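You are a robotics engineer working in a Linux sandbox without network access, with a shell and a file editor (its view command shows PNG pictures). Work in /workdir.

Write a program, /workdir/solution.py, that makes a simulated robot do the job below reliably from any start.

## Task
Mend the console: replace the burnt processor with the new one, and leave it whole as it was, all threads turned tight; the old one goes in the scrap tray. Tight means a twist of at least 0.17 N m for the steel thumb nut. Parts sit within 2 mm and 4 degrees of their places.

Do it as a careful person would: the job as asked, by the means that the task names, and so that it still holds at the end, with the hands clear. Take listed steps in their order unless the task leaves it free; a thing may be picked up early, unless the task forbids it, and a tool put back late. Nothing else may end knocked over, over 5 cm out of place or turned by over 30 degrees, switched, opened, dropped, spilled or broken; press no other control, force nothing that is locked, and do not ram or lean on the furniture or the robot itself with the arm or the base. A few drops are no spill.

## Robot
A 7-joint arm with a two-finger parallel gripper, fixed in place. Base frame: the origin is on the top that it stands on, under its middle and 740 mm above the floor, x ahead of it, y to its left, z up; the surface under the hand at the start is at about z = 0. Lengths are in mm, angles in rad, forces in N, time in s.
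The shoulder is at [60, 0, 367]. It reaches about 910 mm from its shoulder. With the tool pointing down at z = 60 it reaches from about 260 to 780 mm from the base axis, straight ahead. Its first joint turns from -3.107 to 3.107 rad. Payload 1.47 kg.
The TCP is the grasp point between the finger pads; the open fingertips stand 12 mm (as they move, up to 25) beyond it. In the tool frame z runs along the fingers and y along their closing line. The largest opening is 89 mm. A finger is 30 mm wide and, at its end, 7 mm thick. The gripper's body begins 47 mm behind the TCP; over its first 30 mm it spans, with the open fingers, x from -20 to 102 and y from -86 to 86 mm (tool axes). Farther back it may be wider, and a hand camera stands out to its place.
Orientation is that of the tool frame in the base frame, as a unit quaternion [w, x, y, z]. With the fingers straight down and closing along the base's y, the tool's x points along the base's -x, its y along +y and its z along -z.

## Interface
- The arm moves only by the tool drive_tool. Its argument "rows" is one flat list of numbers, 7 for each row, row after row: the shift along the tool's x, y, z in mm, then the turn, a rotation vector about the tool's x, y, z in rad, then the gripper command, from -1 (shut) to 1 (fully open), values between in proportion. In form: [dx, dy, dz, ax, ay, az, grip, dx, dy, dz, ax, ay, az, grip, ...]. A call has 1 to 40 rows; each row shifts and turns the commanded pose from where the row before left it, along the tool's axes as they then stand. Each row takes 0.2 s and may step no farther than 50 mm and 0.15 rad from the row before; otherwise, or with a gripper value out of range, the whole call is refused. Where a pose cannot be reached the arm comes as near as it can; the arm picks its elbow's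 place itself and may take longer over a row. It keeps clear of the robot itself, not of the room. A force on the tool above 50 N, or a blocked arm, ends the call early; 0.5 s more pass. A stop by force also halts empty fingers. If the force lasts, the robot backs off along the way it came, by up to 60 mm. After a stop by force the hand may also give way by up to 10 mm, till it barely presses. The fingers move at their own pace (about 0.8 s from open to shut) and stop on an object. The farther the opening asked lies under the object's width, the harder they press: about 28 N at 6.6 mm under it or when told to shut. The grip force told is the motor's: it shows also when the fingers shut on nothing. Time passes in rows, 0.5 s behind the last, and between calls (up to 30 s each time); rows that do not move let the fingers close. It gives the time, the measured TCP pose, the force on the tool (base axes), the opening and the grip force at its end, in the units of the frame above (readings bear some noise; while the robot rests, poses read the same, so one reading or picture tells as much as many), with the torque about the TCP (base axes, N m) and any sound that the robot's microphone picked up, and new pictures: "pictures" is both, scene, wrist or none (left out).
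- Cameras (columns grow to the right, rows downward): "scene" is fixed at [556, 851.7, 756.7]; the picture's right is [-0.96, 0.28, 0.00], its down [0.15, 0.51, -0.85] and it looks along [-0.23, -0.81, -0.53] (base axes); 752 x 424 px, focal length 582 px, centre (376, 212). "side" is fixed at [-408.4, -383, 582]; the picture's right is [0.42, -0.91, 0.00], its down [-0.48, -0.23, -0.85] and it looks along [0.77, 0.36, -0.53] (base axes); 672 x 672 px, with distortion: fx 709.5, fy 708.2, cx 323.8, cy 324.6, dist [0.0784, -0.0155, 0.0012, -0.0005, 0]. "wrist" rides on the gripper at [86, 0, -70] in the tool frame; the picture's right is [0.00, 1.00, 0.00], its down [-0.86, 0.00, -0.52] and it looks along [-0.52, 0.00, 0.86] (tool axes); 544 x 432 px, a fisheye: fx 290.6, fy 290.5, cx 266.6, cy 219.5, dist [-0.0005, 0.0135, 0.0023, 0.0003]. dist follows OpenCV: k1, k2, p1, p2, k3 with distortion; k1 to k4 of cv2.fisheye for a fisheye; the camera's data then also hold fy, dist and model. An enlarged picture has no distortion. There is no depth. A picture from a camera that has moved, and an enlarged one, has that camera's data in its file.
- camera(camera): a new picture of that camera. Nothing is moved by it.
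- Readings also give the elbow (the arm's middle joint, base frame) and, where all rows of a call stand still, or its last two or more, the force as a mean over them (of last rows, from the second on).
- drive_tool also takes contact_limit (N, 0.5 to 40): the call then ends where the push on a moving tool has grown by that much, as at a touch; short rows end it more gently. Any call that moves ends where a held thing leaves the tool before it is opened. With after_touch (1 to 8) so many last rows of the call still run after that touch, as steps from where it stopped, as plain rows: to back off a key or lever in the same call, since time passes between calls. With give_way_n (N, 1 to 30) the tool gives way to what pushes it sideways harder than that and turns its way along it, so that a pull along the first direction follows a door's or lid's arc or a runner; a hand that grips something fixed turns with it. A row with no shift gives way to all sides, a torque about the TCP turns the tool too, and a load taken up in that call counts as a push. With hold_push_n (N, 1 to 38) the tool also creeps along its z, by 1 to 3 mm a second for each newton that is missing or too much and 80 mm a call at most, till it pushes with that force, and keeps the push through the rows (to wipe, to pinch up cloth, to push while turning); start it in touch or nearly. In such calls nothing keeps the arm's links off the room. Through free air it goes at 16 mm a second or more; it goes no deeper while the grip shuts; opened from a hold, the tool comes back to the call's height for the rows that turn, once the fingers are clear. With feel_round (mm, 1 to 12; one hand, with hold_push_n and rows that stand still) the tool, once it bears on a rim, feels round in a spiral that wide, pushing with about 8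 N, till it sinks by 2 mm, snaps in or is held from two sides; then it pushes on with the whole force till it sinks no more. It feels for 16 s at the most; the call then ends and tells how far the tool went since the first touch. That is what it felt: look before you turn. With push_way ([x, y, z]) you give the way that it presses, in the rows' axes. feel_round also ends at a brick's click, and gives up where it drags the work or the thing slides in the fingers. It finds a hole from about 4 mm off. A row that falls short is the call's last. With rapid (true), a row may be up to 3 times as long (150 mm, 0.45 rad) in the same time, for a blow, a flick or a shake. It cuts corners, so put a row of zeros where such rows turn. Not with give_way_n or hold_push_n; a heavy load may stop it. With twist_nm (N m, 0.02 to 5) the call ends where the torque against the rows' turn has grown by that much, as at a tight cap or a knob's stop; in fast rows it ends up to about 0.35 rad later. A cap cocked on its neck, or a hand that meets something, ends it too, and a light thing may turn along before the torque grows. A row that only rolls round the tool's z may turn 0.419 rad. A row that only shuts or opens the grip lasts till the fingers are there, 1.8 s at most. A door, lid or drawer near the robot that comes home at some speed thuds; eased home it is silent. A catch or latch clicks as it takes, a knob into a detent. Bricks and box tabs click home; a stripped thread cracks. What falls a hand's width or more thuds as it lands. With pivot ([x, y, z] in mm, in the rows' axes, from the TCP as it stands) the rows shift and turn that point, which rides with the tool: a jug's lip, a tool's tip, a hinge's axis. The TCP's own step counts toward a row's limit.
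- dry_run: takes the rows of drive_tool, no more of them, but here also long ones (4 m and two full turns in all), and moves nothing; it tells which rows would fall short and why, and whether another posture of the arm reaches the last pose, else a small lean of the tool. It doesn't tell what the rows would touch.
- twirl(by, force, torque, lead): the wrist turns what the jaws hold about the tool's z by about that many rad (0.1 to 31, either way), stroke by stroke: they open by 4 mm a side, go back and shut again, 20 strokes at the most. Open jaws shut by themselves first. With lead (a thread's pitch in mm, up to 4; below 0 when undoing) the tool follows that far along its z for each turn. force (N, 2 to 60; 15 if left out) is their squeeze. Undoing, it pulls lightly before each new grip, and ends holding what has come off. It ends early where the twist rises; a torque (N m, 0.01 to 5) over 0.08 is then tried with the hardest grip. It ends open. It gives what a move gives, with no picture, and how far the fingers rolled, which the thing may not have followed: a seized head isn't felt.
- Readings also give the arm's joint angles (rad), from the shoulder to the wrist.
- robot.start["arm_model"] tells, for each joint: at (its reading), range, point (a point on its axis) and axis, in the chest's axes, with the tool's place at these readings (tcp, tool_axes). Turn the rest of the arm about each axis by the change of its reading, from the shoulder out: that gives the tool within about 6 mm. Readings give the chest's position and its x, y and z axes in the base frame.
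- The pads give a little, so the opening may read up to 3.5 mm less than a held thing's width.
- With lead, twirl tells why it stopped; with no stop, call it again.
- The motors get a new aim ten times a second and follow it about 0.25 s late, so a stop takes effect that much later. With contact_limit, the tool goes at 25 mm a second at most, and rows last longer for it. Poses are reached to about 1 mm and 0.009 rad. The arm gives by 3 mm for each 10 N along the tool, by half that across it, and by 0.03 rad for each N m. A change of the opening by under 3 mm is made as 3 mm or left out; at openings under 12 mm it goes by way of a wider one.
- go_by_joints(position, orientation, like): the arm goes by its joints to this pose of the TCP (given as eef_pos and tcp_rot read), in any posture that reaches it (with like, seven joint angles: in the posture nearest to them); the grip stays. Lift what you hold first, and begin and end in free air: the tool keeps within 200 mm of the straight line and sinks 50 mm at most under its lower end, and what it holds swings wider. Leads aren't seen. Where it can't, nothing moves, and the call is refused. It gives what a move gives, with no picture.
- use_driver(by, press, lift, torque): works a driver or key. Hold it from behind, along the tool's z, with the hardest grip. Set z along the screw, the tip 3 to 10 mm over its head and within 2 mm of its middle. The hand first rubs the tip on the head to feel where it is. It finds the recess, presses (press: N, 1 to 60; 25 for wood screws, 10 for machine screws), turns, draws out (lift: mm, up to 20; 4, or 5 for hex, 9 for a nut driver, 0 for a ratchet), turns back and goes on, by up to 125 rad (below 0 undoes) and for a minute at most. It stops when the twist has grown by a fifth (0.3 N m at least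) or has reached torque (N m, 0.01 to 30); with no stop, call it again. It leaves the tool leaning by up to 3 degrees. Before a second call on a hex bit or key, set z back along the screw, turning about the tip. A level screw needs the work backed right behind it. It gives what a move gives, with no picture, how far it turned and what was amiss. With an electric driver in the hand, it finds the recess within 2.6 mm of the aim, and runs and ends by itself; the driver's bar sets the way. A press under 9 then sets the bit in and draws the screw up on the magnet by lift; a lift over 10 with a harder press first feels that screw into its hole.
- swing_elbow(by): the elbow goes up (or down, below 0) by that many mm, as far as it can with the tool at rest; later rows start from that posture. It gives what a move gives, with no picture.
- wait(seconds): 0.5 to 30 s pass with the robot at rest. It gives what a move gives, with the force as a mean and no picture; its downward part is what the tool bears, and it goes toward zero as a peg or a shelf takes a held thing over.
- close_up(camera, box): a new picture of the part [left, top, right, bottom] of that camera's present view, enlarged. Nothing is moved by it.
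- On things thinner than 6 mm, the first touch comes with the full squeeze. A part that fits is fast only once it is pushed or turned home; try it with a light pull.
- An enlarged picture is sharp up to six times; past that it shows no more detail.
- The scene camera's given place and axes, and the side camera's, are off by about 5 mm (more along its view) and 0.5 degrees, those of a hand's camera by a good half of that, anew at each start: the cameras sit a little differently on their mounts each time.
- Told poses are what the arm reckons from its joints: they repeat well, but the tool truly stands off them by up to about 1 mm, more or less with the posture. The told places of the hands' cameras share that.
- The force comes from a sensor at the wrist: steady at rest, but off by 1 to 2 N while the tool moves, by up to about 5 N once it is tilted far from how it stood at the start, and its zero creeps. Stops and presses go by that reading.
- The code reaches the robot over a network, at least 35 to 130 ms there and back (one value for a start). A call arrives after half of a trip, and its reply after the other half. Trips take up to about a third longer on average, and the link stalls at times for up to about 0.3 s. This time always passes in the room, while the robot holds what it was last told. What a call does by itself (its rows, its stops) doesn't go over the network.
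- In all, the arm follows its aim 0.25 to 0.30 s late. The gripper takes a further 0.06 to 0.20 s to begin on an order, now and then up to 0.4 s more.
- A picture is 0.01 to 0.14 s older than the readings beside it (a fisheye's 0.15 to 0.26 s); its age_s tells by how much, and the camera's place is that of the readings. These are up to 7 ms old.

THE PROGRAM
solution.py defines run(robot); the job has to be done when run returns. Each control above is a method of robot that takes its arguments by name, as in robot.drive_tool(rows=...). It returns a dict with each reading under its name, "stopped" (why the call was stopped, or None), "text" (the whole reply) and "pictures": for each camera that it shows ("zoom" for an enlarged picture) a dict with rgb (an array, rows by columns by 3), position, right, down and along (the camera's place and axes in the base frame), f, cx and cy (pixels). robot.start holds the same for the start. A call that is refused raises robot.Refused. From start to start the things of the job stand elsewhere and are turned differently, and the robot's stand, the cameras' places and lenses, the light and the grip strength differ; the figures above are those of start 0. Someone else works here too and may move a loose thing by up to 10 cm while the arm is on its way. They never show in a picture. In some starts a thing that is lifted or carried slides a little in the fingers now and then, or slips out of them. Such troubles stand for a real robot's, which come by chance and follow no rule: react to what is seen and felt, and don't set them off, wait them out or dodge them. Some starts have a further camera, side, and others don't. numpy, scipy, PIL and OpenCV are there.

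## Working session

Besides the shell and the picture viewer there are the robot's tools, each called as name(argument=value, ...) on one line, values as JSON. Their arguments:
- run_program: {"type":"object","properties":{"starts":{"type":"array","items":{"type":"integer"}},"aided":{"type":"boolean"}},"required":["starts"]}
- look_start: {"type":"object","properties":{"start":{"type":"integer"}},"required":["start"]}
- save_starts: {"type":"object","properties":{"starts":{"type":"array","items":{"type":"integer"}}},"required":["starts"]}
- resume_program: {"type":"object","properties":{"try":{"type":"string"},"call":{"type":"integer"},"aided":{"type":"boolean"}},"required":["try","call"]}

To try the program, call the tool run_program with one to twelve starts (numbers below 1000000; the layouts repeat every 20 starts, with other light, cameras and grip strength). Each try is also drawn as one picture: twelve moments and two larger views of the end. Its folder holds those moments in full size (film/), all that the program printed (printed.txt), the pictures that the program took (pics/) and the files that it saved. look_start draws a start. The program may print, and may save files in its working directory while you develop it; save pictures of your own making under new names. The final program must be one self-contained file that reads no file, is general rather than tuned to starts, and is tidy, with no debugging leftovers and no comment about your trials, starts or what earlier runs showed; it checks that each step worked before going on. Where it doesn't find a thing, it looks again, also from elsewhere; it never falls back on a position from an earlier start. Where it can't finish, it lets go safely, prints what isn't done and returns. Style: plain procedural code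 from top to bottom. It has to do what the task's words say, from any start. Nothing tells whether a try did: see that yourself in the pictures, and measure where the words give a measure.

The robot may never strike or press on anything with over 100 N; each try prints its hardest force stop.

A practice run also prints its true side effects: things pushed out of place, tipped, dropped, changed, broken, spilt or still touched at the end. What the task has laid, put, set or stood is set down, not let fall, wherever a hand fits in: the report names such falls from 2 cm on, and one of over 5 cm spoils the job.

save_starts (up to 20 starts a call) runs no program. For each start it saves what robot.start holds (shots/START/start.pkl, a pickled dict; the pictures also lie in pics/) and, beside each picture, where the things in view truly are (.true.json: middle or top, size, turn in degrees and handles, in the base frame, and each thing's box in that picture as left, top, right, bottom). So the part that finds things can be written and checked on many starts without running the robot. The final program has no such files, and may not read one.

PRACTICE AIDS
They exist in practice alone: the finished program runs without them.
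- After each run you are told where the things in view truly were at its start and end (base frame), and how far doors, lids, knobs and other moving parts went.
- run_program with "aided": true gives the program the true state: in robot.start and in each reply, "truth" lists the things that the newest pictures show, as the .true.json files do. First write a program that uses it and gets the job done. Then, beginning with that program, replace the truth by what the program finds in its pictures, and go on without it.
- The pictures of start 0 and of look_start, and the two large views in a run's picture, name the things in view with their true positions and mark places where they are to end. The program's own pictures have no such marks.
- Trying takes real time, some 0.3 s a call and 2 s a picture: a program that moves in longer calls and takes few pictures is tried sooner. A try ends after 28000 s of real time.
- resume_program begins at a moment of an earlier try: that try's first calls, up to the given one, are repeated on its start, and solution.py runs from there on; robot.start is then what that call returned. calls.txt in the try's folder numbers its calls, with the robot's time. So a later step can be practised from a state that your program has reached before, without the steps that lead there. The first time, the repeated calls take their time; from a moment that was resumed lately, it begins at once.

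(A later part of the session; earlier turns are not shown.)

```bash
cd /workdir && cat src/g_handle.py src/h_job.py
```

```text
# ---------------------------------------------------------------- taking and putting

def offset_from_seat(name, T):
    """How far a part at T is off its seat: sideways, upward, and in angle."""
    shape = THINGS[name]
    off = np.linalg.inv(place_of("console") @ shape["seat"]) @ T
    turn = wrap(yaw_of(off), 2 * np.pi if shape["keyed"] else shape["period"]) if shape["period"] else 0.0
    return np.linalg.norm(off[:2, 3]), off[2, 3], max(abs(turn), tilt_of(off))


def sight_on_seat(robot, name):
    """Looks for a part on its seat, or a little over it; gives its pose or None."""
    shape = THINGS[name]
    seat = place_of("console") @ shape["seat"]
    view = look_at(robot, shape, seat)
    spread = (0.2, 0.2, 3, 0.005, 0.005, 0.005) if name in NUTS else (1, 1, 2, 0.02, 0.02, 0.02)
    T = best_fit(view, shape, [raised(seat, up) for up in (0, 3, 6)], spread, covers_for(name))
    return T if T is not None and offset_from_seat(name, T)[0] < 3 else None


def locate(robot, name):
    """Goes over a thing and measures where it is now, wherever it has got to."""
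    for _ in range(6):
        guess = place_of(name)
        heading = heading_of(grasps(name, guess)[0]) if "seat" in THINGS[name] else yaw_of(place_of("console"))
        travel(robot, viewpoint(guess[:3, 3], heading, TRAVEL_HEIGHT), TRAVEL_HEIGHT)
        if name in STATE["seated"]:
            if not track_console(robot):
                continue
            T = sight_on_seat(robot, name)
            if T is not None:
                return T
            STATE["seated"].remove(name)
            STATE["places"][name] = guess
        T = sight(robot, name, guess, 25, LYING if tilt_of(guess) < 0.03 else TILTED)
        if T is None:
            T = spot_in(robot, look_wide(robot), name, guess[:3, 3])
        found = search(robot, name) if T is None else T
        if THINGS[name]["period"] == np.pi:
            found = found @ pose([0, 0, 0], np.pi * round((yaw_of(guess) - yaw_of(found)) / np.pi))
        STATE["places"][name] = found
        if T is not None and distance(T, guess) < 20:
            return found
    raise Stuck(f"the {name} could not be located")


def crowded(tool, opening, name):
    """Whether the hand, coming down to this pose, would meet a known thing other than the named one."""
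    boxes = np.vstack([hand_boxes(opening), [[30, 104, -30, 30, -120, -47], [-40, 36, -86, 86, -120, -47]]])
    points = np.vstack([apply(T, shape["edges"][:, :3]) for shape, T in others(name)])
    local = apply(np.linalg.inv(tool), np.vstack([points - [0, 0, down] for down in (0, 15, 30)]))[:, None]
    return ((local > boxes[:, 0::2] - 1) & (local < boxes[:, 1::2] + 1)).all(2).any()


def seat_pose(name, in_hand):
    """The tool's pose when a part, held in this way, is on its seat."""
    shape, console = THINGS[name], place_of("console")
    seat = console @ shape["seat"]
    if name in NUTS:
        tool = hand_pose(seat[:3, 3], yaw_of(console))
        return pose(-tool[:3, :3] @ in_hand[:3, 3]) @ tool
    tool = seat @ np.linalg.inv(in_hand)
    if not shape["keyed"] and abs(roll_of(tool)) > 2.2:
        tool = seat @ pose([0, 0, 0], np.pi) @ np.linalg.inv(in_hand)
    return tool


def suits_seat(name, in_hand):
    """Whether a part held in this way can go onto its seat with the hand upright and the fingers clear of the studs."""
    tool = seat_pose(name, in_hand)
    return -in_hand[2, 2] > np.cos(0.15) and abs(wrap(heading_of(tool) - yaw_of(place_of("console")), np.pi)) < 0.3


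def grasps(name, T):
    """The tool poses in which the hand may take a part at T, the best first."""
    shape, options = THINGS[name], []
    tip = tip_length(shape["width"])
    if tilt_of(T) < 0.06:
        T = pose([*T[:2, 3], max(T[2, 3], 0)], yaw_of(T) if shape["period"] else yaw_of(place_of("console")))
    on_pedestal = shape["keyed"] and T[2, 3] > 8 and tilt_of(T) < 0.06
    for turn in np.arange(0, 2 * np.pi - 0.01, shape["period"] or np.pi / 6):
        slope = abs((T @ pose([0, 0, 0], turn))[2, 1])
        for lean in (0, 0.25, 0.4, 0.5, 0.6, 0.7, 0.85):
            over = shape["hold"] - 3.2 * on_pedestal + 12 * slope + 15 * np.sin(lean) - tip * (1 - np.cos(lean))
            tool = T @ hand_pose([0, 0, over], turn, lean)
            if in_reach(tool):
                break
        in_hand = np.linalg.inv(tool) @ T
        wrist = max(abs(roll_of(tool)), abs(roll_of(seat_pose(name, in_hand))) if suits_seat(name, in_hand) else 2.8)
        cost = wrist + 0.1 * abs(wrap(turn)) + 3 * lean + 10 * slope + 5 * (abs(roll_of(tool)) > 2.7)
        options.append((cost + 10 * crowded(tool, shape["width"] + GAP, name) + 20 * (not in_reach(tool)), tool))
    return [tool for _, tool in sorted(options, key=lambda option: option[0])]


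def reach_for(robot, name, short=0.0):
    """Brings the open fingers down round a part, to their full depth or short of it; gives the part's pose."""
    for blocked in range(4):
        STATE["opening"] = THINGS[name]["width"] + (GAP if blocked < 2 else GAP / 2)
        T = locate(robot, name)
        tool = raised(grasps(name, T)[0 if name in STATE["seated"] else blocked % 2], short)
        before = motion(25 * T[:3, 2]) @ tool
        travel(robot, raised(before, TRAVEL_HEIGHT - before[2, 3]), TRAVEL_HEIGHT)
        if drive(robot, [before], 5, contact_limit=5):
            line_up(robot, before)
            STATE["idle_load"] = STATE["load"]
            drive(robot, [motion(tool[:3, 3] - STATE["tool"][:3, 3]) @ STATE["aim"]], 4, contact_limit=4)
            if STATE["tool"][2, 3] < tool[2, 3] + 1.5 + blocked:
                return T
        rise(robot, TRAVEL_HEIGHT)
    raise Stuck(f"the fingers could not get round the {name}")


def holding():
    """Whether the part is still in the fingers; if it is not, it is noted as lying below them."""
    name = STATE["held"]
    if name is not None and abs(STATE["width"] - THINGS[name]["width"]) > 5:
        T = place_of(name)
        STATE["places"][name], STATE["held"] = pose([*T[:2, 3], 0], yaw_of(T)), None
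    return STATE["held"] is not None


def measure_held(robot, spread=(0.3, 0.3, 3)):
    """Measures how the part sits in the fingers, in which it may have slid; tells whether it is there.

    One picture tells depth poorly, so a part counts as shifted sideways only where nothing else fits as well.
    """
    if not holding():
        return False
    name = STATE["held"]
    shape, covers = THINGS[name], covers_for(name)
    view = look_at(robot, shape, place_of(name))
    tool, tilt = STATE["tool"], 0.005 if name in NUTS else 0.03
    slid = [raised(tool @ motion([x, 0, 0]) @ STATE["as_gripped"], up) for x in (0, -4, 4) for up in range(-15, 13, 3)]
    best = 0.5
    for guesses, free in (([tool @ STATE["as_gripped"]], spread), (slid[:10], spread), (slid, (2, 2, 3))):
        T, share = max((fit_pose(view, shape, T, (*free, tilt, tilt, 0.02), covers) for T in guesses), key=lambda fit: fit[1])
        if share > best + 0.1:
            STATE["in_hand"], best = np.linalg.inv(tool) @ T, share
        if best > 0.8:
            break
    return holding()


def carry_height():
    """How high the TCP is carried. A processor is held only by its thin edge, so it stays low."""
    name = STATE["held"]
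    if name is None or not THINGS[name]["keyed"]:
        return TRAVEL_HEIGHT
    return LOW_CARRY + STATE["tool"][2, 3] - place_of(name)[2, 3]


def lift(robot, name, T):
    """Raises the gripped part, which was at T, unless something holds it down; tells whether it came along."""
    STATE["seated"].discard(name)
    STATE["places"][name], STATE["held"] = T, name
    STATE["in_hand"] = STATE["as_gripped"] = np.linalg.inv(STATE["tool"]) @ T
    measure_held(robot, (2, 2, 0.2))
    STATE["as_gripped"] = STATE["in_hand"]
    bottom, top, stalls = STATE["tool"][2, 3], carry_height(), 0
    for height in (bottom + 10, top, top, top, top):
        if not holding() or stalls > (0 if name in NUTS else 2):
            break
        before = STATE["tool"][2, 3]
        stalls += not lower(robot, before - height, 6 + 3 * stalls, 5) and STATE["tool"][2, 3] < before + 1.5
        if STATE["load"] - STATE["idle_load"] > 3.5:
            lower(robot, STATE["tool"][2, 3] - bottom, 8, 2)
            break
        if holding() and STATE["tool"][2, 3] > top - 2:
            return True
    let_go(robot, THINGS[name]["width"])
    STATE["places"][name] = T
    if offset_from_seat(name, T)[0] < 3:
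        STATE["seated"].add(name)
    return False


def pick(robot, name):
    T = reach_for(robot, name)
    set_fingers(robot, 0)
    return lift(robot, name, T)


def let_go(robot, width):
    if STATE["held"] is not None:
        STATE["places"][STATE["held"]] = place_of(STATE["held"])
    STATE["held"] = None
    set_fingers(robot, width + 10)
    lower(robot, STATE["tool"][2, 3] - TRAVEL_HEIGHT, 6, 5)


def low_way(tool):
    """Poses that take the held processor past the side of the studs to above a tool pose, or None."""
    console, name = place_of("console"), STATE["held"]
    studs = apply(console, [(STUD_X, 0, 0), (-STUD_X, 0, 0)])[:, :2]
    corners = apply(console, [(x, y, 0) for x in (-116, 0, 116) for y in (-60, 60)])[:, :2]
    routes = [np.array([STATE["aim"][:2, 3], *via, tool[:2, 3]]) for count in range(4) for via in permutations(corners, count)]
    for route in sorted(routes, key=lambda route: np.linalg.norm(np.diff(route, axis=0), axis=1).sum()):
        legs = [np.linspace(a, b, int(np.linalg.norm(b - a) / 18) + 3)[1:] for a, b in zip(route, route[1:])]
        points = np.vstack([route[0], *legs])
        radius = polar(points.T)[0]
        if np.linalg.norm(points[:, None] - studs, axis=2).min() < 52 or radius.min() < min(220, radius[0], radius[-1]):
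            continue
        way = poses_along(points, tool, carry_height())
        if all(in_reach(T) and not crowded(T, THINGS[name]["width"] + 2, name) for T in way[1:]):
            return way
    return None


def carry_over(robot, tool):
    """Carries the held part to above a tool pose; tells whether it got there with the part."""
    way = low_way(tool) if carry_height() < TRAVEL_HEIGHT else None
    if way is None:
        return travel(robot, raised(tool, TRAVEL_HEIGHT - tool[2, 3]), TRAVEL_HEIGHT) & holding()
    return drive(robot, way) & holding()


def set_down(robot, T):
    """Lowers the held part to T until it bears, and lets it go if that is at the right height; tells whether it did."""
    name = STATE["held"]
    if carry_over(robot, T @ np.linalg.inv(STATE["in_hand"])) and measure_held(robot):
        above = raised(T @ np.linalg.inv(STATE["in_hand"]), 12)
        touched = not (drive(robot, [above], 5, contact_limit=4) and lower(robot, 18, 3, 2))
        if touched and measure_held(robot) and abs(place_of(name)[2, 3] - T[2, 3]) < 6:
            let_go(robot, THINGS[name]["width"])
            return True
    holding()
    rise(robot, carry_height())
    return False


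def shrunk(cells, half):
    """The cells round which a rectangle of these half sizes fits among the given cells."""
    room = np.ones([2 * int(size / MAP_STEP) + 1 for size in half[::-1]], np.uint8)
    return cv2.erode(cells.astype(np.uint8), room, borderValue=0) > 0


def bare_spots(name, margin):
    """The points of the bench's map, in its frame, with room for a part and the hand; the nearest first."""
    free = STATE["bench"].copy()
    for other, T in others(STATE["held"]):
        free &= ~cells_near(apply(T, other["edges"][:, :3]), 6)
    free = shrunk(free, np.add(THINGS[name]["half"], margin)) & shrunk(STATE["low"], (50 + margin, 85 + margin))
    spots = grid_points(np.eye(4), (MAP_HALF, MAP_HALF), MAP_STEP, 0)[::2, ::2][free[::2, ::2]]
    radius = polar(apply(STATE["map_frame"], spots).T)[0]
    spots = spots[(radius > 250 + 300 * lean_of(STATE["aim"])) & (radius < 670)]
    return spots[np.argsort(np.linalg.norm(apply(STATE["map_frame"], spots) - STATE["aim"][:3, 3], axis=1))]


def leaves_room(name, spot, large_spots):
    """Whether the large parts that are still to come off find places with this part at the spot."""
    waiting, half = len(STATE["seated"] & {"fan", "heat sink"}), np.array(THINGS["fan"]["half"])
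    rest = large_spots[(np.abs(large_spots - spot)[:, :2] > half + THINGS[name]["half"] + 10).any(1), :2]
    return waiting == 0 or len(rest) > 0 and (waiting == 1 or (np.ptp(rest, axis=0) > 2 * half + 10).any())


def free_place(name):
    """The nearest place on the bench for the held part, a roomy one if there is one; or None."""
    shape, frame = THINGS[name], STATE["map_frame"]
    for margin, thrifty in ((14, True), (7, True), (0, True), (0, False)):
        large_spots = bare_spots("fan", margin)
        for spot in bare_spots(name, margin):
            if thrifty and not leaves_room(name, spot, large_spots):
                continue
            turns = [frame @ pose(spot, turn) for turn in np.arange(0, 2 * np.pi - 0.01, shape["period"] or np.pi / 12)]
            tools = [T @ np.linalg.inv(STATE["in_hand"]) for T in turns]
            for T, tool in sorted(zip(turns, tools), key=lambda pair: abs(wrap(heading_of(pair[1]) - yaw_of(frame)))):
                if name == "new processor" and abs(roll_of(hand_pose(T[:3, 3], yaw_of(T)))) > 2.2:
                    continue
                if abs(roll_of(tool)) < 2.4 and not crowded(tool, shape["width"] + 2 * GAP, name):
                    return T
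    return None


def park(robot, name):
    """Sets the held part down on a bare place of the bench, unless it slips out on the way."""
    for _ in range(8):
        T = free_place(name)
        if T is None:
            break
        if set_down(robot, T) or not holding():
            return
        STATE["bench"] &= ~cells_near(T[None, :3, 3], 20)
    raise Stuck(f"there was no free place for the {name}")


def put_in_tray(robot, name):
    """Sets the held part down in the middle of the tray, unless it slips out on the way."""
    for attempt in range(4):
        tray = place_of("tray")
        turns = [pose([*tray[:2, 3], 4], yaw_of(tray) + k * np.pi / 2) for k in range(4)]
        tools = [T @ np.linalg.inv(STATE["in_hand"]) for T in turns]
        costs = [abs(roll_of(tool) + 0.5) + 10 * crowded(tool, 54, name) for tool in tools]
        if not holding() or set_down(robot, turns[np.argsort(costs)[attempt // 2]]) or not holding():
            return
        locate(robot, "tray")
    raise Stuck(f"the {name} could not be set down in the tray")


def sink_onto_seat(robot, name):
    """Lowers the held part from just over its studs or socket, more firmly where it rubs; tells whether it is down."""
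    for limit in (4, 7, 10):
        touched = not lower(robot, max(offset_from_seat(name, place_of(name))[1], 0) + 3, limit, 2)
        if not measure_held(robot):
            return False
        aside, over, _ = offset_from_seat(name, place_of(name))
        if aside > 4 or touched and over < (6.5 if name in NUTS else 1.2):
            return aside <= 4
    return False


def put_on_seat(robot, name):
    """Fits the held part onto its studs or into its socket, and lets it go there; tells whether it did."""
    shape = THINGS[name]
    for nudge in [(0, 0, 0), (0, 0, 0), *ring(0, 0, 0.9, 0, count=5)[:, :3]]:
        if carry_over(robot, seat_pose(name, STATE["in_hand"])) and track_console(robot) and measure_held(robot):
            if not suits_seat(name, STATE["in_hand"]):
                break
            near = drive(robot, [raised(seat_pose(name, STATE["in_hand"]), shape["entry"] + 6)], 5, contact_limit=4)
            if near and track_console(robot) and measure_held(robot):
                line_up(robot, pose(nudge) @ raised(seat_pose(name, STATE["in_hand"]), shape["entry"] + 3))
                if holding() and sink_onto_seat(robot, name):
                    if shape["keyed"]:
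                        lower(robot, 6, 12, 1)
                    let_go(robot, shape["width"])
                    return True
        if not holding():
            let_go(robot, shape["width"])
            return False
        if STATE["tool"][2, 3] < carry_height() - 2:
            lower(robot, STATE["tool"][2, 3] - carry_height(), 6, 5)
    park(robot, name)
    return False
# ---------------------------------------------------------------- the steps of the job

def stroke(robot, angle, step, torque):
    """Grips the nut between the open fingers, turns it up to a torque and lets go; gives why it stopped, or None.

    The stroke keeps to the middle of the wrist's range, where the hand stays over the stud.
    """
    roll(robot, -angle / 2 - STATE["joints"][6])
    set_fingers(robot, 0)
    gripped = abs(STATE["width"] - NUT["width"]) < 4
    stopped = roll(robot, angle, step, twist_nm=torque) if gripped else "no nut in the fingers"
    set_fingers(robot, NUT["width"] + 9)
    return stopped


def turn_nut(robot, by):
    """Turns the nut between the open fingers by so many mm up its thread; tells whether it ran freely."""
    count = int(abs(by) / PITCH * 2 * np.pi / STROKE) + 1
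    for _ in range(count):
        if stroke(robot, -by / count / PITCH * 2 * np.pi, 0.41, 0.1 if by < 0 else 0.6):
            return False
        drive(robot, [raised(STATE["aim"], by / count)])
    return True


def twist_tight(robot):
    """Turns the nut between the open fingers on until its twist is high enough; tells whether it got so far.

    If the fingers keep slipping, the last strokes settle for less, though still for more than the job asks.
    """
    for torque in [TIGHTENING_TORQUE] * 6 + list(np.linspace(TIGHTENING_TORQUE, LEAST_TORQUE, 4)[1:]):
        stopped = stroke(robot, STROKE, 0.071, float(torque))
        if stopped:
            return "torque" in stopped
    return False


def unscrew(robot, name):
    """Turns a nut up to the end of its thread, and a turn on if it seems to be there already."""
    over = offset_from_seat(name, reach_for(robot, name, 2))[1]
    return name not in STATE["seated"] or turn_nut(robot, THREAD if over < 1.5 else max(THREAD - over, 0) + PITCH)


def on_bench(T):
    return abs(T[2, 3]) < 3 and tilt_of(T) < 0.1


def take_off(robot, name):
    """Takes a part off the console and leaves it on the bench."""
    for _ in range(6):
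        if name in NUTS and name in STATE["seated"] and not unscrew(robot, name):
            continue
        if pick(robot, name):
            park(robot, name)
        if name not in STATE["seated"] and on_bench(locate(robot, name)):
            return
    raise Stuck(f"the {name} could not be taken off")


def in_tray(T):
    off = np.linalg.inv(levelled(place_of("tray"))) @ T
    return np.abs(off[:2, 3]).max() < 24 and T[2, 3] < 9


def scrap(robot, name):
    """Brings a part into the scrap tray, unless it lies there."""
    for _ in range(6):
        locate(robot, "tray")
        if name not in STATE["seated"] and in_tray(locate(robot, name)):
            return
        if pick(robot, name):
            put_in_tray(robot, name)
    raise Stuck(f"the {name} did not get into the tray")


def sits_right(robot, name):
    """Looks whether a part is on its seat; a nut may still be high on its thread."""
    STATE["seated"].add(name)
    T = locate(robot, name)
    aside, over, turn = offset_from_seat(name, T)
    if aside < 1.8 and over < (8 if name in NUTS else 1.8) and turn < 0.06:
        STATE["seated"].add(name)
        return True
    STATE["seated"].discard(name)
    STATE["places"][name] = T
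    return False


def put_on(robot, name):
    """Brings a part from where it lies onto its seat."""
    for _ in range(8):
        if pick(robot, name):
            if not suits_seat(name, STATE["in_hand"]):
                park(robot, name)
            elif put_on_seat(robot, name) and sits_right(robot, name):
                return
    raise Stuck(f"the {name} could not be fitted")


def run_down(robot, name):
    """Turns a nut down until it is just over the fan, and leaves the open fingers round it."""
    for _ in range(6):
        over = offset_from_seat(name, reach_for(robot, name, 2))[1]
        if name not in STATE["seated"]:
            put_on(robot, name)
        elif over < 0.8 or not turn_nut(robot, 0.3 - over) and over < 1.5:
            return
    raise Stuck(f"the {name} did not run down its thread")


def tighten(robot, name):
    """Turns a nut down until it is tight on the fan."""
    for _ in range(4):
        run_down(robot, name)
        if twist_tight(robot):
            aside, over, _ = offset_from_seat(name, locate(robot, name))
            if aside < 2 and over < 1.5:
                return
    raise Stuck(f"the {name} did not get tight")


def get_ready(robot):
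    """Finds the console and everything else that the job needs."""
    STATE["places"]["console"] = find_console(robot)
    STATE["seated"] = {"fan", "heat sink", "burnt processor", *NUTS}
    STATE["places"].update({name: place_of(name) for name in STATE["seated"]})
    calibrate(robot)
    survey(robot)


def withdraw(robot):
    """Sets down what is still held and takes the hand clear."""
    try:
        if holding():
            rise(robot, carry_height())
            park(robot, STATE["held"])
    except Stuck:
        lower(robot, STATE["tool"][2, 3] - 20, 3)
        let_go(robot, STATE["width"])
    rise(robot, 250)


def run(robot):
    STATE["bias"] = np.zeros(3)
    note(robot.start)
    lens = make_view(robot.start["pictures"]["wrist"], True)
    STATE.update(aim=STATE["tool"], opening=FULL_OPENING, lens=lens, mount=np.linalg.inv(STATE["tool"]) @ lens["told"],
                 mount_error=np.eye(4), places={}, seated=set(), held=None)
    steps = [(take_off, "first nut"), (take_off, "second nut"), (take_off, "fan"), (take_off, "heat sink"),
             (scrap, "burnt processor"), (put_on, "new processor"), (put_on, "heat sink"), (put_on, "fan"),
             (put_on, "first nut"), (run_down, "first nut"), (put_on, "second nut"), (tighten, "second nut"),
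             (tighten, "first nut"), (tighten, "second nut"), (scrap, "burnt processor")]
    try:
        get_ready(robot)
        while steps:
            step, name = steps[0]
            step(robot, name)
            steps.pop(0)
        print("The console is mended, and the burnt processor is in the scrap tray.")
    except (Stuck, robot.Refused) as trouble:
        print(f"Stopped: {trouble}. Not done:", ", ".join(f"{step.__name__.replace('_', ' ')} {name}" for step, name in steps))
    withdraw(robot)
```

```bash
cd /workdir && cat src/b_camera.py src/c_edges.py src/d_shapes.py; cat build.py dbg.py
```

```text
# ---------------------------------------------------------------- poses and cameras

def wrap(angle, period=2 * np.pi):
    return (angle + period / 2) % period - period / 2


def pose(xyz, yaw=0.0):
    """A level pose as a 4 x 4 matrix."""
    T = np.eye(4)
    T[:3, :3] = Rotation.from_rotvec([0, 0, yaw]).as_matrix()
    T[:3, 3] = xyz
    return T


def raised(T, by):
    return pose([0, 0, by]) @ T


def motion(shift=(0, 0, 0), turn=(0, 0, 0)):
    T = np.eye(4)
    T[:3, :3] = Rotation.from_rotvec(turn).as_matrix()
    T[:3, 3] = shift
    return T


def yaw_of(T):
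    return np.arctan2(T[1, 0], T[0, 0])


def tilt_of(T):
    return np.arccos(np.clip(T[2, 2], -1, 1))


def distance(A, B):
    """How far apart two poses lie, seen from above."""
    return np.linalg.norm(A[:2, 3] - B[:2, 3])


def apply(T, points):
    return np.asarray(points, float) @ T[:3, :3].T + T[:3, 3]


def make_view(picture, on_hand):
    """A picture with its told camera pose, balanced so that its greyish parts are a middle grey.

    An enlarged picture may show too little grey, so it takes its colour cast from the last whole one.
    """
    rgb = picture["rgb"].astype(np.float32)
    few = rgb[::4, ::4].reshape(-1, 3)
    greyish = few[(few.min(1) > 0.75 * few.max(1)) & (few.max(1) > 70)]
    grey = np.median(greyish, 0) if len(greyish) > 0.03 * len(few) else np.full(3, 140.0)
    if picture.get("model") == "fisheye":
        STATE["cast"] = grey / grey.mean()
    rgb *= 140 / (grey.mean() * STATE["cast"] if on_hand else grey)
    T = np.eye(4)
    axes = np.column_stack([picture["right"], picture["down"], picture["along"]])
    T[:3, :3] = Rotation.from_matrix(axes).as_matrix()
    T[:3, 3] = picture["position"]
    return dict(picture, rgb=rgb, told=T, on_hand=on_hand, hand=[])


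def camera_pose(view):
    return view["told"] @ STATE["mount_error"] if view["on_hand"] else view["told"]


def project(view, points):
    """Pixels of points of the base frame; points behind the camera land far outside."""
    local = apply(np.linalg.inv(camera_pose(view)), points)
    depth = np.maximum(local[..., 2], 1e-3)
    x, y = local[..., 0] / depth, local[..., 1] / depth
    r2 = x * x + y * y
    k = view.get("dist")
    if view.get("model") == "fisheye":
        r = np.sqrt(r2) + 1e-9
        t = np.arctan(r)
        scale = t * (1 + k[0] * t ** 2 + k[1] * t ** 4 + k[2] * t ** 6 + k[3] * t ** 8) / r
        x, y = x * scale, y * scale
    elif k is not None:
        r2 = np.minimum(r2, 1.5)
        scale = 1 + k[0] * r2 + k[1] * r2 ** 2 + k[4] * r2 ** 3
        x, y = (x * scale + 2 * k[2] * x * y + k[3] * (r2 + 2 * x * x),
                y * scale + k[2] * (r2 + 2 * y * y) + 2 * k[3] * x * y)
    pixels = np.stack([view["f"] * x + view["cx"], view.get("fy", view["f"]) * y + view["cy"]], -1)
    pixels[local[..., 2] < 1] = -1e4
    return np.clip(pixels, -1e4, 1e4)


def grid_points(frame, half, step, z):
    """Points of a grid at the height z of a frame: columns along its x, rows along its y."""
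    x, y = np.meshgrid(np.arange(-half[0], half[0] + step / 2, step), np.arange(-half[1], half[1] + step / 2, step))
    return apply(frame, np.stack([x, y, np.full(x.shape, z)], -1))


def sample(image, pixels):
    pixels = pixels.astype(np.float32)
    return cv2.remap(image, pixels[..., 0], pixels[..., 1], cv2.INTER_LINEAR, borderMode=cv2.BORDER_REPLICATE)


def inside(view, pixels):
    height, width = view["rgb"].shape[:2]
    return (pixels[..., 0] > 2) & (pixels[..., 0] < width - 3) & (pixels[..., 1] > 2) & (pixels[..., 1] < height - 3)


def behind(view, points, bodies):
    """Which points the camera sees only through a box of the bodies, each a pair of boxes and their pose."""
    covered = np.zeros(len(points), bool)
    for boxes, T in bodies:
        back = np.linalg.inv(T)
        start = apply(back, points)[:, None]
        ray = apply(back, camera_pose(view)[:3, 3]) - start + 1e-9
        ray /= np.linalg.norm(ray, axis=2, keepdims=True)
        a, b = (boxes[:, 0::2] - start) / ray, (boxes[:, 1::2] - start) / ray
        covered |= (np.maximum(a, b).min(2) > np.maximum(np.minimum(a, b).max(2), 0) + 0.6).any(1)
    return covered


def top_view(view, frame, half, step, z):
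    """The picture as seen from straight above on the level z, and where the hand leaves it clear."""
    points = grid_points(frame, half, step, z)
    pixels = project(view, points)
    few = cv2.resize(points, (100, 100))
    hidden = behind(view, few.reshape(-1, 3), view["hand"]).reshape(100, 100).astype(np.float32)
    return sample(view["rgb"], pixels), inside(view, pixels) & (cv2.resize(hidden, points.shape[1::-1]) < 0.1)


def has_colour(rgb, colour):
    hue, spread, least, most = COLOURS[colour]
    hsv = cv2.cvtColor(cv2.GaussianBlur(rgb, (0, 0), 0.8) / 255, cv2.COLOR_RGB2HSV)
    return (np.abs(wrap(hsv[..., 0] - hue, 360)) <= spread) & (hsv[..., 1] >= least) & (hsv[..., 1] <= most)
# ---------------------------------------------------------------- matching shapes to pictures

def line(start, end, z, contrast=0, wall=0, gap=2.5):
    """Points along a level edge, the inside to its left: x, y, z, outward normal, contrast and wall rule.

    contrast is 1 where the inside is the brighter side, -1 where it is the darker one, else 0.
    wall is 1 for an edge that counts only while its wall faces the camera, -1 only while it doesn't, else 0.
    """
    start, way = np.array(start, float), np.subtract(end, start)
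    length = np.hypot(*way)
    count = max(1, int(length / gap))
    xy = start + np.outer((np.arange(count) + 1) / (count + 1), way)
    return np.hstack([xy, np.tile([z, way[1] / length, -way[0] / length, contrast, wall], (count, 1))])


def outline(corners, z, contrast=0, wall=0, gap=2.5):
    return np.vstack([line(a, b, z, contrast, wall, gap) for a, b in zip(corners, [*corners[1:], corners[0]])])


def silhouette(corners, bottom, top, contrast=0, gap=2.5):
    return np.vstack([outline(corners, top, contrast, -1, gap), outline(corners, bottom, contrast, 1, gap)])


def rectangle(x, y, half_x, half_y):
    return [(x + half_x, y - half_y), (x + half_x, y + half_y), (x - half_x, y + half_y), (x - half_x, y - half_y)]


def ring(x, y, radius, z, contrast=0, wall=0, count=16, first=0.5):
    angle = (np.arange(count) + first) * 2 * np.pi / count
    c, s, one = np.cos(angle), np.sin(angle), np.ones(count)
    return np.column_stack([x + radius * c, y + radius * s, z * one, c, s, contrast * one, wall * one])


def edges_in_sight(view, shape, T, covers=()):
    """The indices of the shape's edge points that the view shows when the shape stands at T."""
    edges = shape["edges"]
    eye = apply(np.linalg.inv(T), camera_pose(view)[:3, 3])
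    facing = np.sum((eye[:2] - edges[:, :2]) * edges[:, 3:5], 1)
    points = apply(T, edges[:, :3])
    seen = (edges[:, 6] * facing >= 0) & inside(view, project(view, points))
    return np.flatnonzero(seen & ~behind(view, points, [(shape["boxes"], T), *view["hand"], *covers]))


def gradients(rgb, blur):
    soft = cv2.GaussianBlur(rgb, (0, 0), blur)
    return cv2.Sobel(soft, -1, 1, 0) / 8, cv2.Sobel(soft, -1, 0, 1) / 8


def match_edges(view, shape, T, reach, covers=()):
    """Looks across each edge point in sight, up to reach mm, for the picture's edge."""
    if "slopes" not in view:
        view["slopes"] = gradients(view["rgb"], 0.8)
    index = edges_in_sight(view, shape, T, covers)
    edges = shape["edges"][index]
    normal = np.column_stack([edges[:, 3:5], np.zeros(len(edges))])
    at = project(view, apply(T, edges[:, :3]))
    along = project(view, apply(T, edges[:, :3] + 0.1 * np.cross([0, 0, 1], normal))) - at
    along /= np.linalg.norm(along, axis=1, keepdims=True) + 1e-12
    across = along[:, ::-1] * [1, -1]
    outward = np.sum((project(view, apply(T, edges[:, :3] + 0.1 * normal)) - at) * across, 1) / 0.1
    across *= np.sign(outward)[:, None]
    match = dict(view=view, index=index, across=across, pixel=at, found=np.zeros(len(index), bool),
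                 per_mm=np.abs(outward) + 1e-6)
    if len(index) == 0:
        return match
    span = np.maximum(reach * match["per_mm"], 1.5)[:, None]
    steps = np.arange(-np.ceil(span.max()) - 1, np.ceil(span.max()) + 1.1, 0.5)
    pixels = at[:, None] + steps[None, :, None] * across[:, None]
    gx, gy = (sum(sample(g, pixels + k * along[:, None]) for k in (-1, 0, 1)) / 3 for g in view["slopes"])
    rise = gx * across[:, None, :1] + gy * across[:, None, 1:]
    slant = gx * along[:, None, :1] + gy * along[:, None, 1:]
    strength = np.linalg.norm(rise, axis=2)
    left, middle, right = strength[:, :-2], strength[:, 1:-1], strength[:, 2:]
    fits = (strength > 1.7 * np.linalg.norm(slant, axis=2)) & (rise.sum(2) * edges[:, 5:6] <= 0)
    peak = (middle >= left) & (middle > right) & (middle > WEAKEST_EDGE) & fits[:, 1:-1] & (np.abs(steps[1:-1]) <= span)
    merit = peak * middle / (middle + 12) * np.exp(-(steps[1:-1] / span) ** 2)
    row, best = np.arange(len(index)), merit.argmax(1)
    a, b, c = left[row, best], middle[row, best], right[row, best]
    offset = steps[best + 1] + 0.25 * (c - a) / np.maximum(2 * b - a - c, 1e-6)
    match["found"] = merit[row, best] > 0
    match["pixel"] = at + (offset * match["found"])[:, None] * across
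    return match


def edge_gaps(match, shape, T):
    """How many pixels each found edge lies off the shape at T."""
    found = match["found"]
    at = project(match["view"], apply(T, shape["edges"][match["index"][found], :3]))
    return np.sum((at - match["pixel"][found]) * match["across"][found], 1)


def robust_fit(gaps, x, spread, tolerance):
    """Gauss-Newton on gaps(x), with outliers weighed down and x held near 0 by its spread."""
    x, spread = np.array(x, float), np.array(spread, float)
    for _ in range(4):
        r = gaps(x)
        if len(r) == 0:
            break
        slopes = np.stack([(gaps(x + step) - r) / 1e-3 for step in 1e-3 * np.diag(spread)], 1)
        scale = max(tolerance, np.median(np.abs(r)))
        weight = 1 / (1 + (r / (2 * scale)) ** 2) ** 2 / (3 * scale) ** 2
        x -= spread * np.linalg.solve(slopes.T @ (slopes * weight[:, None]) + np.eye(len(x)),
                                      slopes.T @ (weight * r) + x / spread)
    return x


def agreement(view, shape, T, covers=()):
    """The share of the shape's edges in sight that the picture confirms; 0 if too few are in sight."""
    match = match_edges(view, shape, T, 0.7, covers)
    close = np.abs(edge_gaps(match, shape, T)) < np.maximum(0.5 * match["per_mm"][match["found"]], 0.9)
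    return close.sum() / max(len(match["index"]), 0.25 * len(shape["edges"]))


def fit_pose(view, shape, guess, spread, covers=(), reaches=(4, 2.5, 1.5, 0.8)):
    """The shape's pose near the guess, free by the spread along and about its own axes, and its agreement.

    Blur and bevels make a thing look a little larger or smaller, so its size is left slightly free as well.
    """
    def sized(x):
        return guess @ motion(x[:3], x[3:6]) @ np.diag([1 + x[6], 1 + x[6], 1, 1])

    x = np.zeros(7)
    for reach in reaches:
        match = match_edges(view, shape, sized(x), reach, covers)
        x = robust_fit(lambda x: edge_gaps(match, shape, sized(x)), x, (*spread, 0.15 / shape["radius"]), 0.3)
    return guess @ motion(x[:3], x[3:6]), agreement(view, shape, sized(x), covers)


def edge_field(view, frame, half, step, z):
    """The picture's edges as seen from above on the level z: two planes for their line, two for their brighter side."""
    rgb, seen = top_view(view, frame, half, step / 2, z)
    gx, gy = (g[::2, ::2] * 2 / step for g in gradients(rgb, 1.3))
    energy = np.sum(gx * gx + gy * gy, 2) + 25
    planes = [np.sum(gx * gx - gy * gy, 2) / energy, np.sum(2 * gx * gy, 2) / energy,
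              gx.sum(2) / np.sqrt(3 * energy), gy.sum(2) / np.sqrt(3 * energy)]
    return [(plane * seen[::2, ::2]).astype(np.float32) for plane in planes]


def shifted_sum(planes, offsets, weights, margin):
    """For each cell inside the margin, the weighted sum of the planes at these offsets from it."""
    size = len(planes[0]) - 2 * margin
    total = np.zeros((size, size), np.float32)
    for (col, row), shares in zip(np.round(offsets).astype(int) + margin, weights):
        for plane, share in zip(planes, shares):
            if share:
                cv2.scaleAdd(plane[row:row + size, col:col + size], float(share), total, total)
    return total


def scan(view, shape, frame, reach, yaws, count=4):
    """The likeliest poses of the shape in the frame's plane, within reach and turned from it by one of the yaws."""
    step = 1.0 if reach <= 60 else 2.0 if reach <= 350 else 4.0
    edges = shape["edges"][shape["edges"][:, 6] <= 0]
    edges = edges[np.random.default_rng(0).permutation(len(edges))[:110]]
    level = np.round(edges[:, 2] / 3)
    groups = [edges[level == k] for k in np.unique(level) if np.mean(level == k) > 0.08]
    margin = int(shape["radius"] / step + 2)
    reach = step * np.ceil(reach / step)
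    half = (reach + margin * step,) * 2
    fields = [edge_field(view, frame, half, step, group[:, 2].mean()) for group in groups]
    hues = []
    for colour, spots in shape["colours"]:
        rgb, seen = top_view(view, frame, half, step, spots[:, 2].mean())
        hues.append((has_colour(rgb, colour) & seen).astype(np.float32))
    scores = []
    for yaw in yaws:
        turn, score = pose([0, 0, 0], yaw)[:2, :2].T, 0
        for group, field in zip(groups, fields):
            (nx, ny), contrast = (group[:, 3:5] @ turn).T, group[:, 5]
            weights = np.column_stack([nx * nx - ny * ny, 2 * nx * ny, -contrast * nx, -contrast * ny])
            weights /= (1 + 0.5 * np.abs(contrast[:, None])) * sum(map(len, groups))
            score += shifted_sum(field, group[:, :2] @ turn / step, weights, margin)
        for (_, spots), hue in zip(shape["colours"], hues):
            score *= 0.2 + 0.8 * shifted_sum([hue], spots[:, :2] @ turn / step, np.ones((len(spots), 1)), margin) / len(spots)
        scores.append(score)
    best, turned = np.max(scores, 0), np.argmax(scores, 0)
    poses = []
    for _ in range(count):
        _, top, _, (col, row) = cv2.minMaxLoc(best)
        if top < 0.05:
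            break
        poses.append(frame @ pose([col * step - reach, row * step - reach, 0], yaws[turned[row, col]]))
        cv2.circle(best, (col, row), 4, 0, -1)
    return poses
# ---------------------------------------------------------------- the shapes of things
# A shape's origin is under its middle. Its boxes (x, y and z ranges) tell what it hides.

def tip_length(opening):
    """How far the fingertips stand beyond the TCP; they swing on links of 55 mm."""
    return np.sqrt(55 ** 2 - (opening / 2 - 8.9) ** 2) - 30.0


def hand_boxes(opening):
    """Boxes round the fingers and the gripper's body, in the tool frame."""
    y, z = opening / 2, tip_length(opening)
    right = np.array([[-16, 16, y - 0.5, y + 9, z - 22, z], [-16, 16, y - 0.5, y + 14, z - 40, z - 20],
                      [-17, 17, y - 0.5, y + 24, z - 60, z - 38], [-18, 18, y - 3, 90, -60, z - 54]])
    left = right[:, [0, 1, 3, 2, 4, 5]] * [1, 1, -1, -1, 1, 1]
    return np.vstack([right, left, [[-40, 36, -70, 70, -120, -56]]])


def make_shape(edges, boxes, colours, period, keyed=False):
    """colours are pairs of a colour and spots that have it; period is the least turn that leaves its outline alike."""
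    edges = np.vstack(edges)
    return dict(edges=edges, boxes=np.array(boxes, float), period=period, keyed=keyed, levels=(0,),
                radius=np.hypot(edges[:, 0], edges[:, 1]).max(),
                colours=[(colour, np.array(spots, float)) for colour, spots in colours])


def console_shape():
    """The origin is midway between the studs, x runs along them, and the socket's key is at +x, +y."""
    edges = [outline(rectangle(0, -14, 111.8, 74.85), 24.3, -1, gap=6),
             outline(rectangle(0, -14, 109.9, 72.95), 16.4, 1, gap=6),
             outline(rectangle(54.9, -67.25, 44.8, 14.85), 29, 1, gap=3),
             outline(rectangle(-55, -73.9, 36, 1.1), 28.3, 1, gap=5),
             outline([(31.05, 31.05), (14.9, 31.05), (31.05, 14.9)], 16.4, 1, gap=1.5)]
    boxes = [[-115, 115, 61, 64, 0, 24], [-115, 115, -92, -89, 0, 24], [112, 115, -92, 64, 0, 24],
             [-115, -112, -92, 64, 0, 24], [10, 100, -82, -52, 16, 29], [-96, -14, -79, -69, 16, 28]]
    for side in (1, -1):
        edges += [silhouette(rectangle(side * 87.9, y, 10.35, 3), 16.4, 18.9, -1) for y in range(-20, 37, 14)]
        edges += [ring(side * 102.9, y, 2.45, 17.35, 1, -1, 10) for y in (52, -79.9)]
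        edges += [outline(ring(side * STUD_X, 0, 6, 0, count=12, first=0)[::2, :2], 28.6, 1, gap=1.5),
                  ring(side * STUD_X, 0, 1.3, STUD_TOP, count=8)]
        boxes.append([side * STUD_X - 2.6, side * STUD_X + 2.6, -2.6, 2.6, 16, STUD_TOP - 1])
    board = [(x, y, 16.4) for x in (-90, -70, -45, 45, 70, 90) for y in (-38, 46)]
    return make_shape(edges, boxes, [("green", board)], 2 * np.pi)


def fan_shape():
    half = [(40, -9), (66, -9), (66, 9), (40, 9), (25, 25), (-25, 25)]
    corners = half + [(-x, -y) for x, y in half]
    edges = [outline(corners, 15, wall=-1, gap=2), ring(0, 0, 22.75, 15, -1, count=32)]
    edges += [line(corners[i], corners[i + 1], 11.9, wall=1, gap=2) for i in (0, 1, 2, 6, 7, 8)]
    edges += [ring(x, 0, 3, 15, count=12) for x in (STUD_X, -STUD_X)]
    edges += [ring(0, 0, r + 0.8 * side, 14.9, side, count=12) for r in (6.95, 12.45, 17.9) for side in (1, -1)]
    boxes = [[-66, 66, -9, 9, 12, 14.5], [-25, 25, -25, 25, 0, 14.5], [-33, 33, -17, 17, 12, 14.5]]
    blue = [(i * x, k * y, 15) for x, y in ((30, 5), (28, 13), (21, 20), (38, 4), (46, 4)) for i in (1, -1) for k in (1, -1)]
    return make_shape(edges, boxes, [("blue", blue)], np.pi)


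def sink_shape():
    edges, boxes = [], [[-26, 26, -26, 26, 0, 25.2]]
    for side in (1, -1):
        ear = side * np.array([(26, -8), (64, -8), (64, 8), (26, 8)])
        edges += [ring(side * STUD_X, 0, 6.45, 37, count=24), ring(side * STUD_X, 0, 3.45, 37, -1)]
        edges += [line(ear[i], ear[i + 1], 3.6) for i in range(3)]
        edges += [line((x + 0.7 * side, -26 * side), (x + 0.7 * side, 26 * side), 25.55, 1, gap=10)
                  for x in np.linspace(-25.5, 25.5, 13)]
        boxes += [[side * STUD_X - 6, side * STUD_X + 6, -6, 6, 0, 36.5], [*sorted(ear[:2, 0]), -7.5, 7.5, 0, 3]]
    return make_shape(edges, boxes, [], np.pi)


def nut_shape():
    edges = [ring(0, 0, 12.17, 13, count=48), ring(0, 0, 12.17, 4.25, wall=1, count=48), ring(0, 0, 2.72, 13, -1, count=20)]
    boxes = [[-8.5, 8.5, -8.5, 8.5, 0, 13], [-11.5, 11.5, -3.5, 3.5, 4, 13], [-3.5, 3.5, -11.5, 11.5, 4, 13]]
    return make_shape(edges, boxes, [("grey", ring(0, 0, 7.5, 13)[:, :3])], 0)


def processor_shape(body_colour):
    """The cut corner with its gold mark is at +x, +y."""
    edges = [silhouette([(21.95, -21.95), (21.95, 16), (16, 21.95), (-21.95, 21.95), (-21.95, -21.95)], 3.9, 7.8, gap=2),
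             outline(rectangle(0, 0, 12.8, 12.8), 9, gap=2),
             outline([(20.5, 8.9), (20.5, 17.3), (17.3, 20.5), (8.9, 20.5)], 8.1, gap=1.2)]
    return make_shape(edges, [[-21, 21, -21, 21, 4, 7.5]], [(body_colour, ring(0, 0, 18.5, 8, count=4, first=0)[:, :3])], np.pi / 2, True)


def tray_shape():
    edges = [silhouette(rectangle(0, 0, 45.2, 45.2), 0, 21.5, gap=4), outline(rectangle(0, 0, 42.2, 42.2), 21.5, -1, gap=4)]
    return make_shape(edges, [[-45, 45, -45, 45, 0, 3]], [("red", outline(rectangle(0, 0, 36, 36), 15, gap=15)[:, :3])], np.pi / 2)


def whole_shape(console, fan):
    """The console with the fan on it, as it shows from afar."""
    lift = np.array([0, 0, 55, 0, 0, 0, 0])
    edges = [console["edges"][np.abs(console["edges"][:, :2]).max(1) > 60], fan["edges"][:150] + lift]
    colours = console["colours"] + [(colour, spots + lift[:3]) for colour, spots in fan["colours"]]
    return make_shape(edges, [*console["boxes"], [-26, 26, -26, 26, 16, 69]], colours, 2 * np.pi)


# seat: the place in the console; hold: the TCP's height over the origin in a grasp; width: across the fingers;
# entry: how far over the seat the part first meets its studs or socket; half: the room that it needs on the bench;
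# levels: the heights at which it may rest (bench, tray floor, foam pad)
NUT = dict(nut_shape(), hold=26.2, width=24.5, entry=13.0, half=(22, 32))
PROCESSOR = dict(seat=pose([0, 0, 20]), hold=24.2, width=44.0, entry=4.0, half=(36, 42))
THINGS = {"console": console_shape(),
          "tray": tray_shape(),
          "first nut": dict(NUT, seat=pose([STUD_X, 0, 70])),
          "second nut": dict(NUT, seat=pose([-STUD_X, 0, 70])),
          "fan": dict(fan_shape(), seat=pose([0, 0, 55]), hold=24.8, width=50.0, entry=16.0, half=(70, 46)),
          "heat sink": dict(sink_shape(), seat=pose([0, 0, 29]), hold=24.0, width=52.0, entry=54.0, half=(70, 46)),
          "burnt processor": dict(processor_shape("brown"), levels=(0, 4), **PROCESSOR),
          "new processor": dict(processor_shape("purple"), levels=(0, 10), **PROCESSOR)}
NUTS = ("first nut", "second nut")
WHOLE_CONSOLE = whole_shape(THINGS["console"], THINGS["fan"])

import glob,sys
s='\n'.join(open(f).read().rstrip('\n')+'\n\n' for f in sorted(glob.glob('/workdir/src/*.py'))).rstrip('\n')+'\n'
if len(sys.argv)>1: s+=open('/workdir/dbg.py').read()
for f in sys.argv[2:]: s+=open(f).read()
open('/workdir/solution.py','w').write(s); compile(s,'solution.py','exec'); print(len(s.split('\n')),'lines')


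# ======== development logging (not part of the final program)
import time as _time, traceback as _tb
_LOG = open("log.txt", "w"); _D = dict(depth=0, t=0.0, n=0, truth={})
def _f(x):
    if isinstance(x, np.ndarray) and x.shape == (4, 4):
        if x[2, 2] < -0.3: return f"H({x[0,3]:.1f},{x[1,3]:.1f},{x[2,3]:.1f} h{np.degrees(heading_of(x)):.1f} l{np.degrees(lean_of(x)):.1f})"
        return f"P({x[0,3]:.1f},{x[1,3]:.1f},{x[2,3]:.1f} y{np.degrees(yaw_of(x)):.1f} t{np.degrees(tilt_of(x)):.1f})"
    if isinstance(x, np.ndarray): return str(np.round(x, 1).tolist()) if x.size < 8 else "arr"
    if isinstance(x, (float, np.floating)): return f"{x:.2f}"
    if isinstance(x, dict): return ""
    if isinstance(x, (list, tuple)): return "[" + " ".join(_f(y) for y in x[:6]) + "]" if len(x) < 7 else f"[{len(x)}]"
    if isinstance(x, (str, int, bool, np.bool_)) or x is None: return str(x)[:40]
    return ""
def _log(s): _LOG.write(f"{_D['n']:4d} {_D['t']:6.1f} " + "." * _D["depth"] + s + "\n"); _LOG.flush()
def _wrap(name, head=False, extra=None):
    fn = globals()[name]
    def w(*a, **k):
        sig = " ".join(s for s in map(_f, a[:3]) if s)
        if head: _log(f"> {name} {sig}")
        _D["depth"] += 1
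        try: r = fn(*a, **k)
        finally: _D["depth"] -= 1
        _log(f"< {name} {sig} = {_f(r)} {extra(r, *a) if extra else ''}")
        return r
    w.__name__ = name
    globals()[name] = w
_TN = {"fan": "cooling fan", "first nut": "steel thumb nut", "second nut": "steel thumb nut", "console": "open console", "tray": "scrap tray"}
def _tr(name): return " ".join(f"T{t.get('centre', t.get('top'))}y{t['yaw']}t{t.get('tilt')}" for t in _D["truth"].get(_TN.get(name, name), []))
for _n in ("find_console", "survey", "take_off", "scrap", "put_on", "tighten", "run_down", "pick", "unscrew", "turn_nut", "park", "put_in_tray", "put_on_seat", "search", "withdraw"): _wrap(_n, True)
_wrap("calibrate", True, lambda r, *a: f"{np.round(STATE['mount_error'][:3,3],2)} {np.round(Rotation.from_matrix(STATE['mount_error'][:3,:3]).as_rotvec()*1000,1)} {_f(place_of('console'))} {_tr('fan')} bias {np.round(STATE['bias'],2)}")
for _n in ("locate", "sight_on_seat"): _wrap(_n, False, lambda r, robot, name: f"q{_D.get('q')} " + _tr(name))
_wrap("sight", False, lambda r, robot, name, *a: f"q{_D.get('q')}")
for _n in ("spot_in", "free_place", "sits_right", "lift", "set_down", "low_way", "twist_tight"): _wrap(_n)
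_wrap("reach_for", False, lambda r, *a: f"{_f(STATE['tool'])} j3 {STATE['joints'][2]:.1f}")
_wrap("find_fallen", False, lambda r, v, name, *a: f"q{_D.get('q')} " + _tr(name))
_wrap("measure_held", False, lambda r, *a: f"{np.round(STATE['in_hand'][:3,3],2)} {np.round(Rotation.from_matrix(STATE['in_hand'][:3,:3]@np.diag([1,-1,-1])).as_rotvec()*1000)} w{STATE['width']} q{_D.get('q')}")
_wrap("line_up", False, lambda r, robot, T: f"err {np.round(STATE['tool'][:3,3]-T[:3,3],2)} {np.round(Rotation.from_matrix(STATE['tool'][:3,:3]@T[:3,:3].T).as_rotvec()*1000)}")
_wrap("lower", False, lambda r, *a: f"{_f(STATE['tool'])} F{_D['F']} " + (_f(offset_from_seat(STATE['held'], place_of(STATE['held']))) if STATE['held'] else ""))
_sv = survey
def survey(robot):
    import pickle
    _sv(robot); pickle.dump({k: v for k, v in STATE.items() if k != "lens"}, open("state.pkl", "wb"))
_ag, _lw = agreement, look_at
def agreement(*a):
    q = _ag(*a); _D["q"] = (_D.get("q") or []) + [round(float(q), 2)]
    if len(_D["q"]) > 4: _D["q"] = _D["q"][:1] + [max(_D["q"][1:-2])] + _D["q"][-2:]
    return q
def look_at(*a, **k): _D["q"] = []; return _lw(*a, **k)
class _Robot:
    def __init__(s, r): s.r = r; s.start = r.start; s.Refused = r.Refused
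    def __getattr__(s, name):
        def call(**k):
            _D["n"] += 1
            try: r = getattr(s.r, name)(**k)
            except s.Refused as e: _log(f"REFUSED {name} {e}"); raise
            _D["t"] = r.get("time", _D["t"]); _D["F"] = r.get("ft_force", _D.get("F"))
            if r.get("truth"):
                for t in r["truth"]: _D["truth"][t["name"]] = [u for u in r["truth"] if u["name"] == t["name"]]
            skip = ("time", "eef_pos", "tcp_rot", "ft_", "mean force", "grip_w", "grasp_f", "joint", "elbow", "chest", "stops so far", "taken", "picture")
            ex = [l.replace("the force on the tool changed by as much as was asked; the commanded pose now lies on the row's line as far as the tool got", "touch")[:230] for l in r["text"].split("\n") if l and not l.startswith(skip)]
            if name in ("twirl", "go_by_joints", "swing_elbow", "dry_run") or (name == "drive_tool" and (ex or "hold_push_n" in k)):
                _log(f"! {name} {({a: b for a, b in k.items() if a in ('by', 'feel_round', 'hold_push_n', 'contact_limit')})} {r.get('eef_pos')} w{r.get('grip_width')} F{r.get('ft_force')} j{np.round(r.get('joint angles', [0]*7), 1)[[2,6]]} " + " | ".join(ex))
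            return r
        return call
_run = run
def run(robot):
    try: _run(_Robot(robot))
    except Exception: _log(_tb.format_exc()); print(_tb.format_exc()[-600:])
    import pickle; pickle.dump({k: v for k, v in STATE.items() if k != "lens"}, open("end.pkl", "wb"))
    if "bench" in STATE: cv2.imwrite("bench.png", STATE["bench"].astype(np.uint8)[::-1] * 255)
    print("t", _D["t"], "calls", _D["n"])
```

```bash
cd /workdir && cp -r src src_v3 && cat ed.py && awk 'length>120 {print FILENAME":"FNR": "length}' src/*.py; python3 - <<'E'
import ast,glob,re
src='\n'.join(open(f).read() for f in sorted(glob.glob('src/*.py')))
t=ast.parse(src)
names=[n.name for n in t.body if isinstance(n,(ast.FunctionDef,ast.ClassDef))]
for n in t.body:
    if isinstance(n,ast.Assign):
        for x in ast.walk(n.targets[0]):
            if isinstance(x,ast.Name): names.append(x.id)
for n in names:
    c=len(re.findall(r'\b'+n+r'\b',src))
    if c<2: print('unused',n)
for n in t.body:
    if isinstance(n,ast.FunctionDef):
        st={x.id for x in ast.walk(n) if isinstance(x,ast.Name) and isinstance(x.ctx,ast.Store)}|{a.arg for a in n.args.args}
        ld={x.id for x in ast.walk(n) if isinstance(x,ast.Name) and isinstance(x.ctx,ast.Load)}
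        if st-ld-{'_'}: print(n.name, st-ld-{'_'})
E
```

```text
def sub(f,a,b):
    f='/workdir/src/'+f if '/' not in f and not f.startswith('dbg') else f
    s=open(f).read(); assert s.count(a)==1,(f,a,s.count(a)); open(f,'w').write(s.replace(a,b))
def func(f,name,new):
    """replace top-level function `name` in src/f by text `new` ('' deletes)"""
    import re
    f='/workdir/src/'+f; s=open(f).read()
    m=re.search(r'^def '+name+r'\(.*?(?=^(?:def |# |[A-Z_]+ = )|\Z)',s,re.S|re.M); assert m,name
    tail='' if m.end()==len(s) else '\n\n'
    open(f,'w').write(s[:m.start()]+(new.strip('\n')+'\n'+tail if new else '')+s[m.end():])
src/c_edges.py:174: 126
src/d_shapes.py:53: 125
src/d_shapes.py:70: 124
src/d_shapes.py:77: 121
src/d_shapes.py:80: 138
src/d_shapes.py:84: 124
src/d_shapes.py:85: 131
src/e_arm.py:94: 122
src/f_look.py:98: 121
src/f_look.py:100: 122
src/f_look.py:205: 121
src/f_look.py:218: 123
src/f_look.py:241: 125
src/f_look.py:266: 124
src/g_handle.py:136: 126
src/g_handle.py:196: 127
src/h_job.py:161: 127
find_console {'radius'}
```

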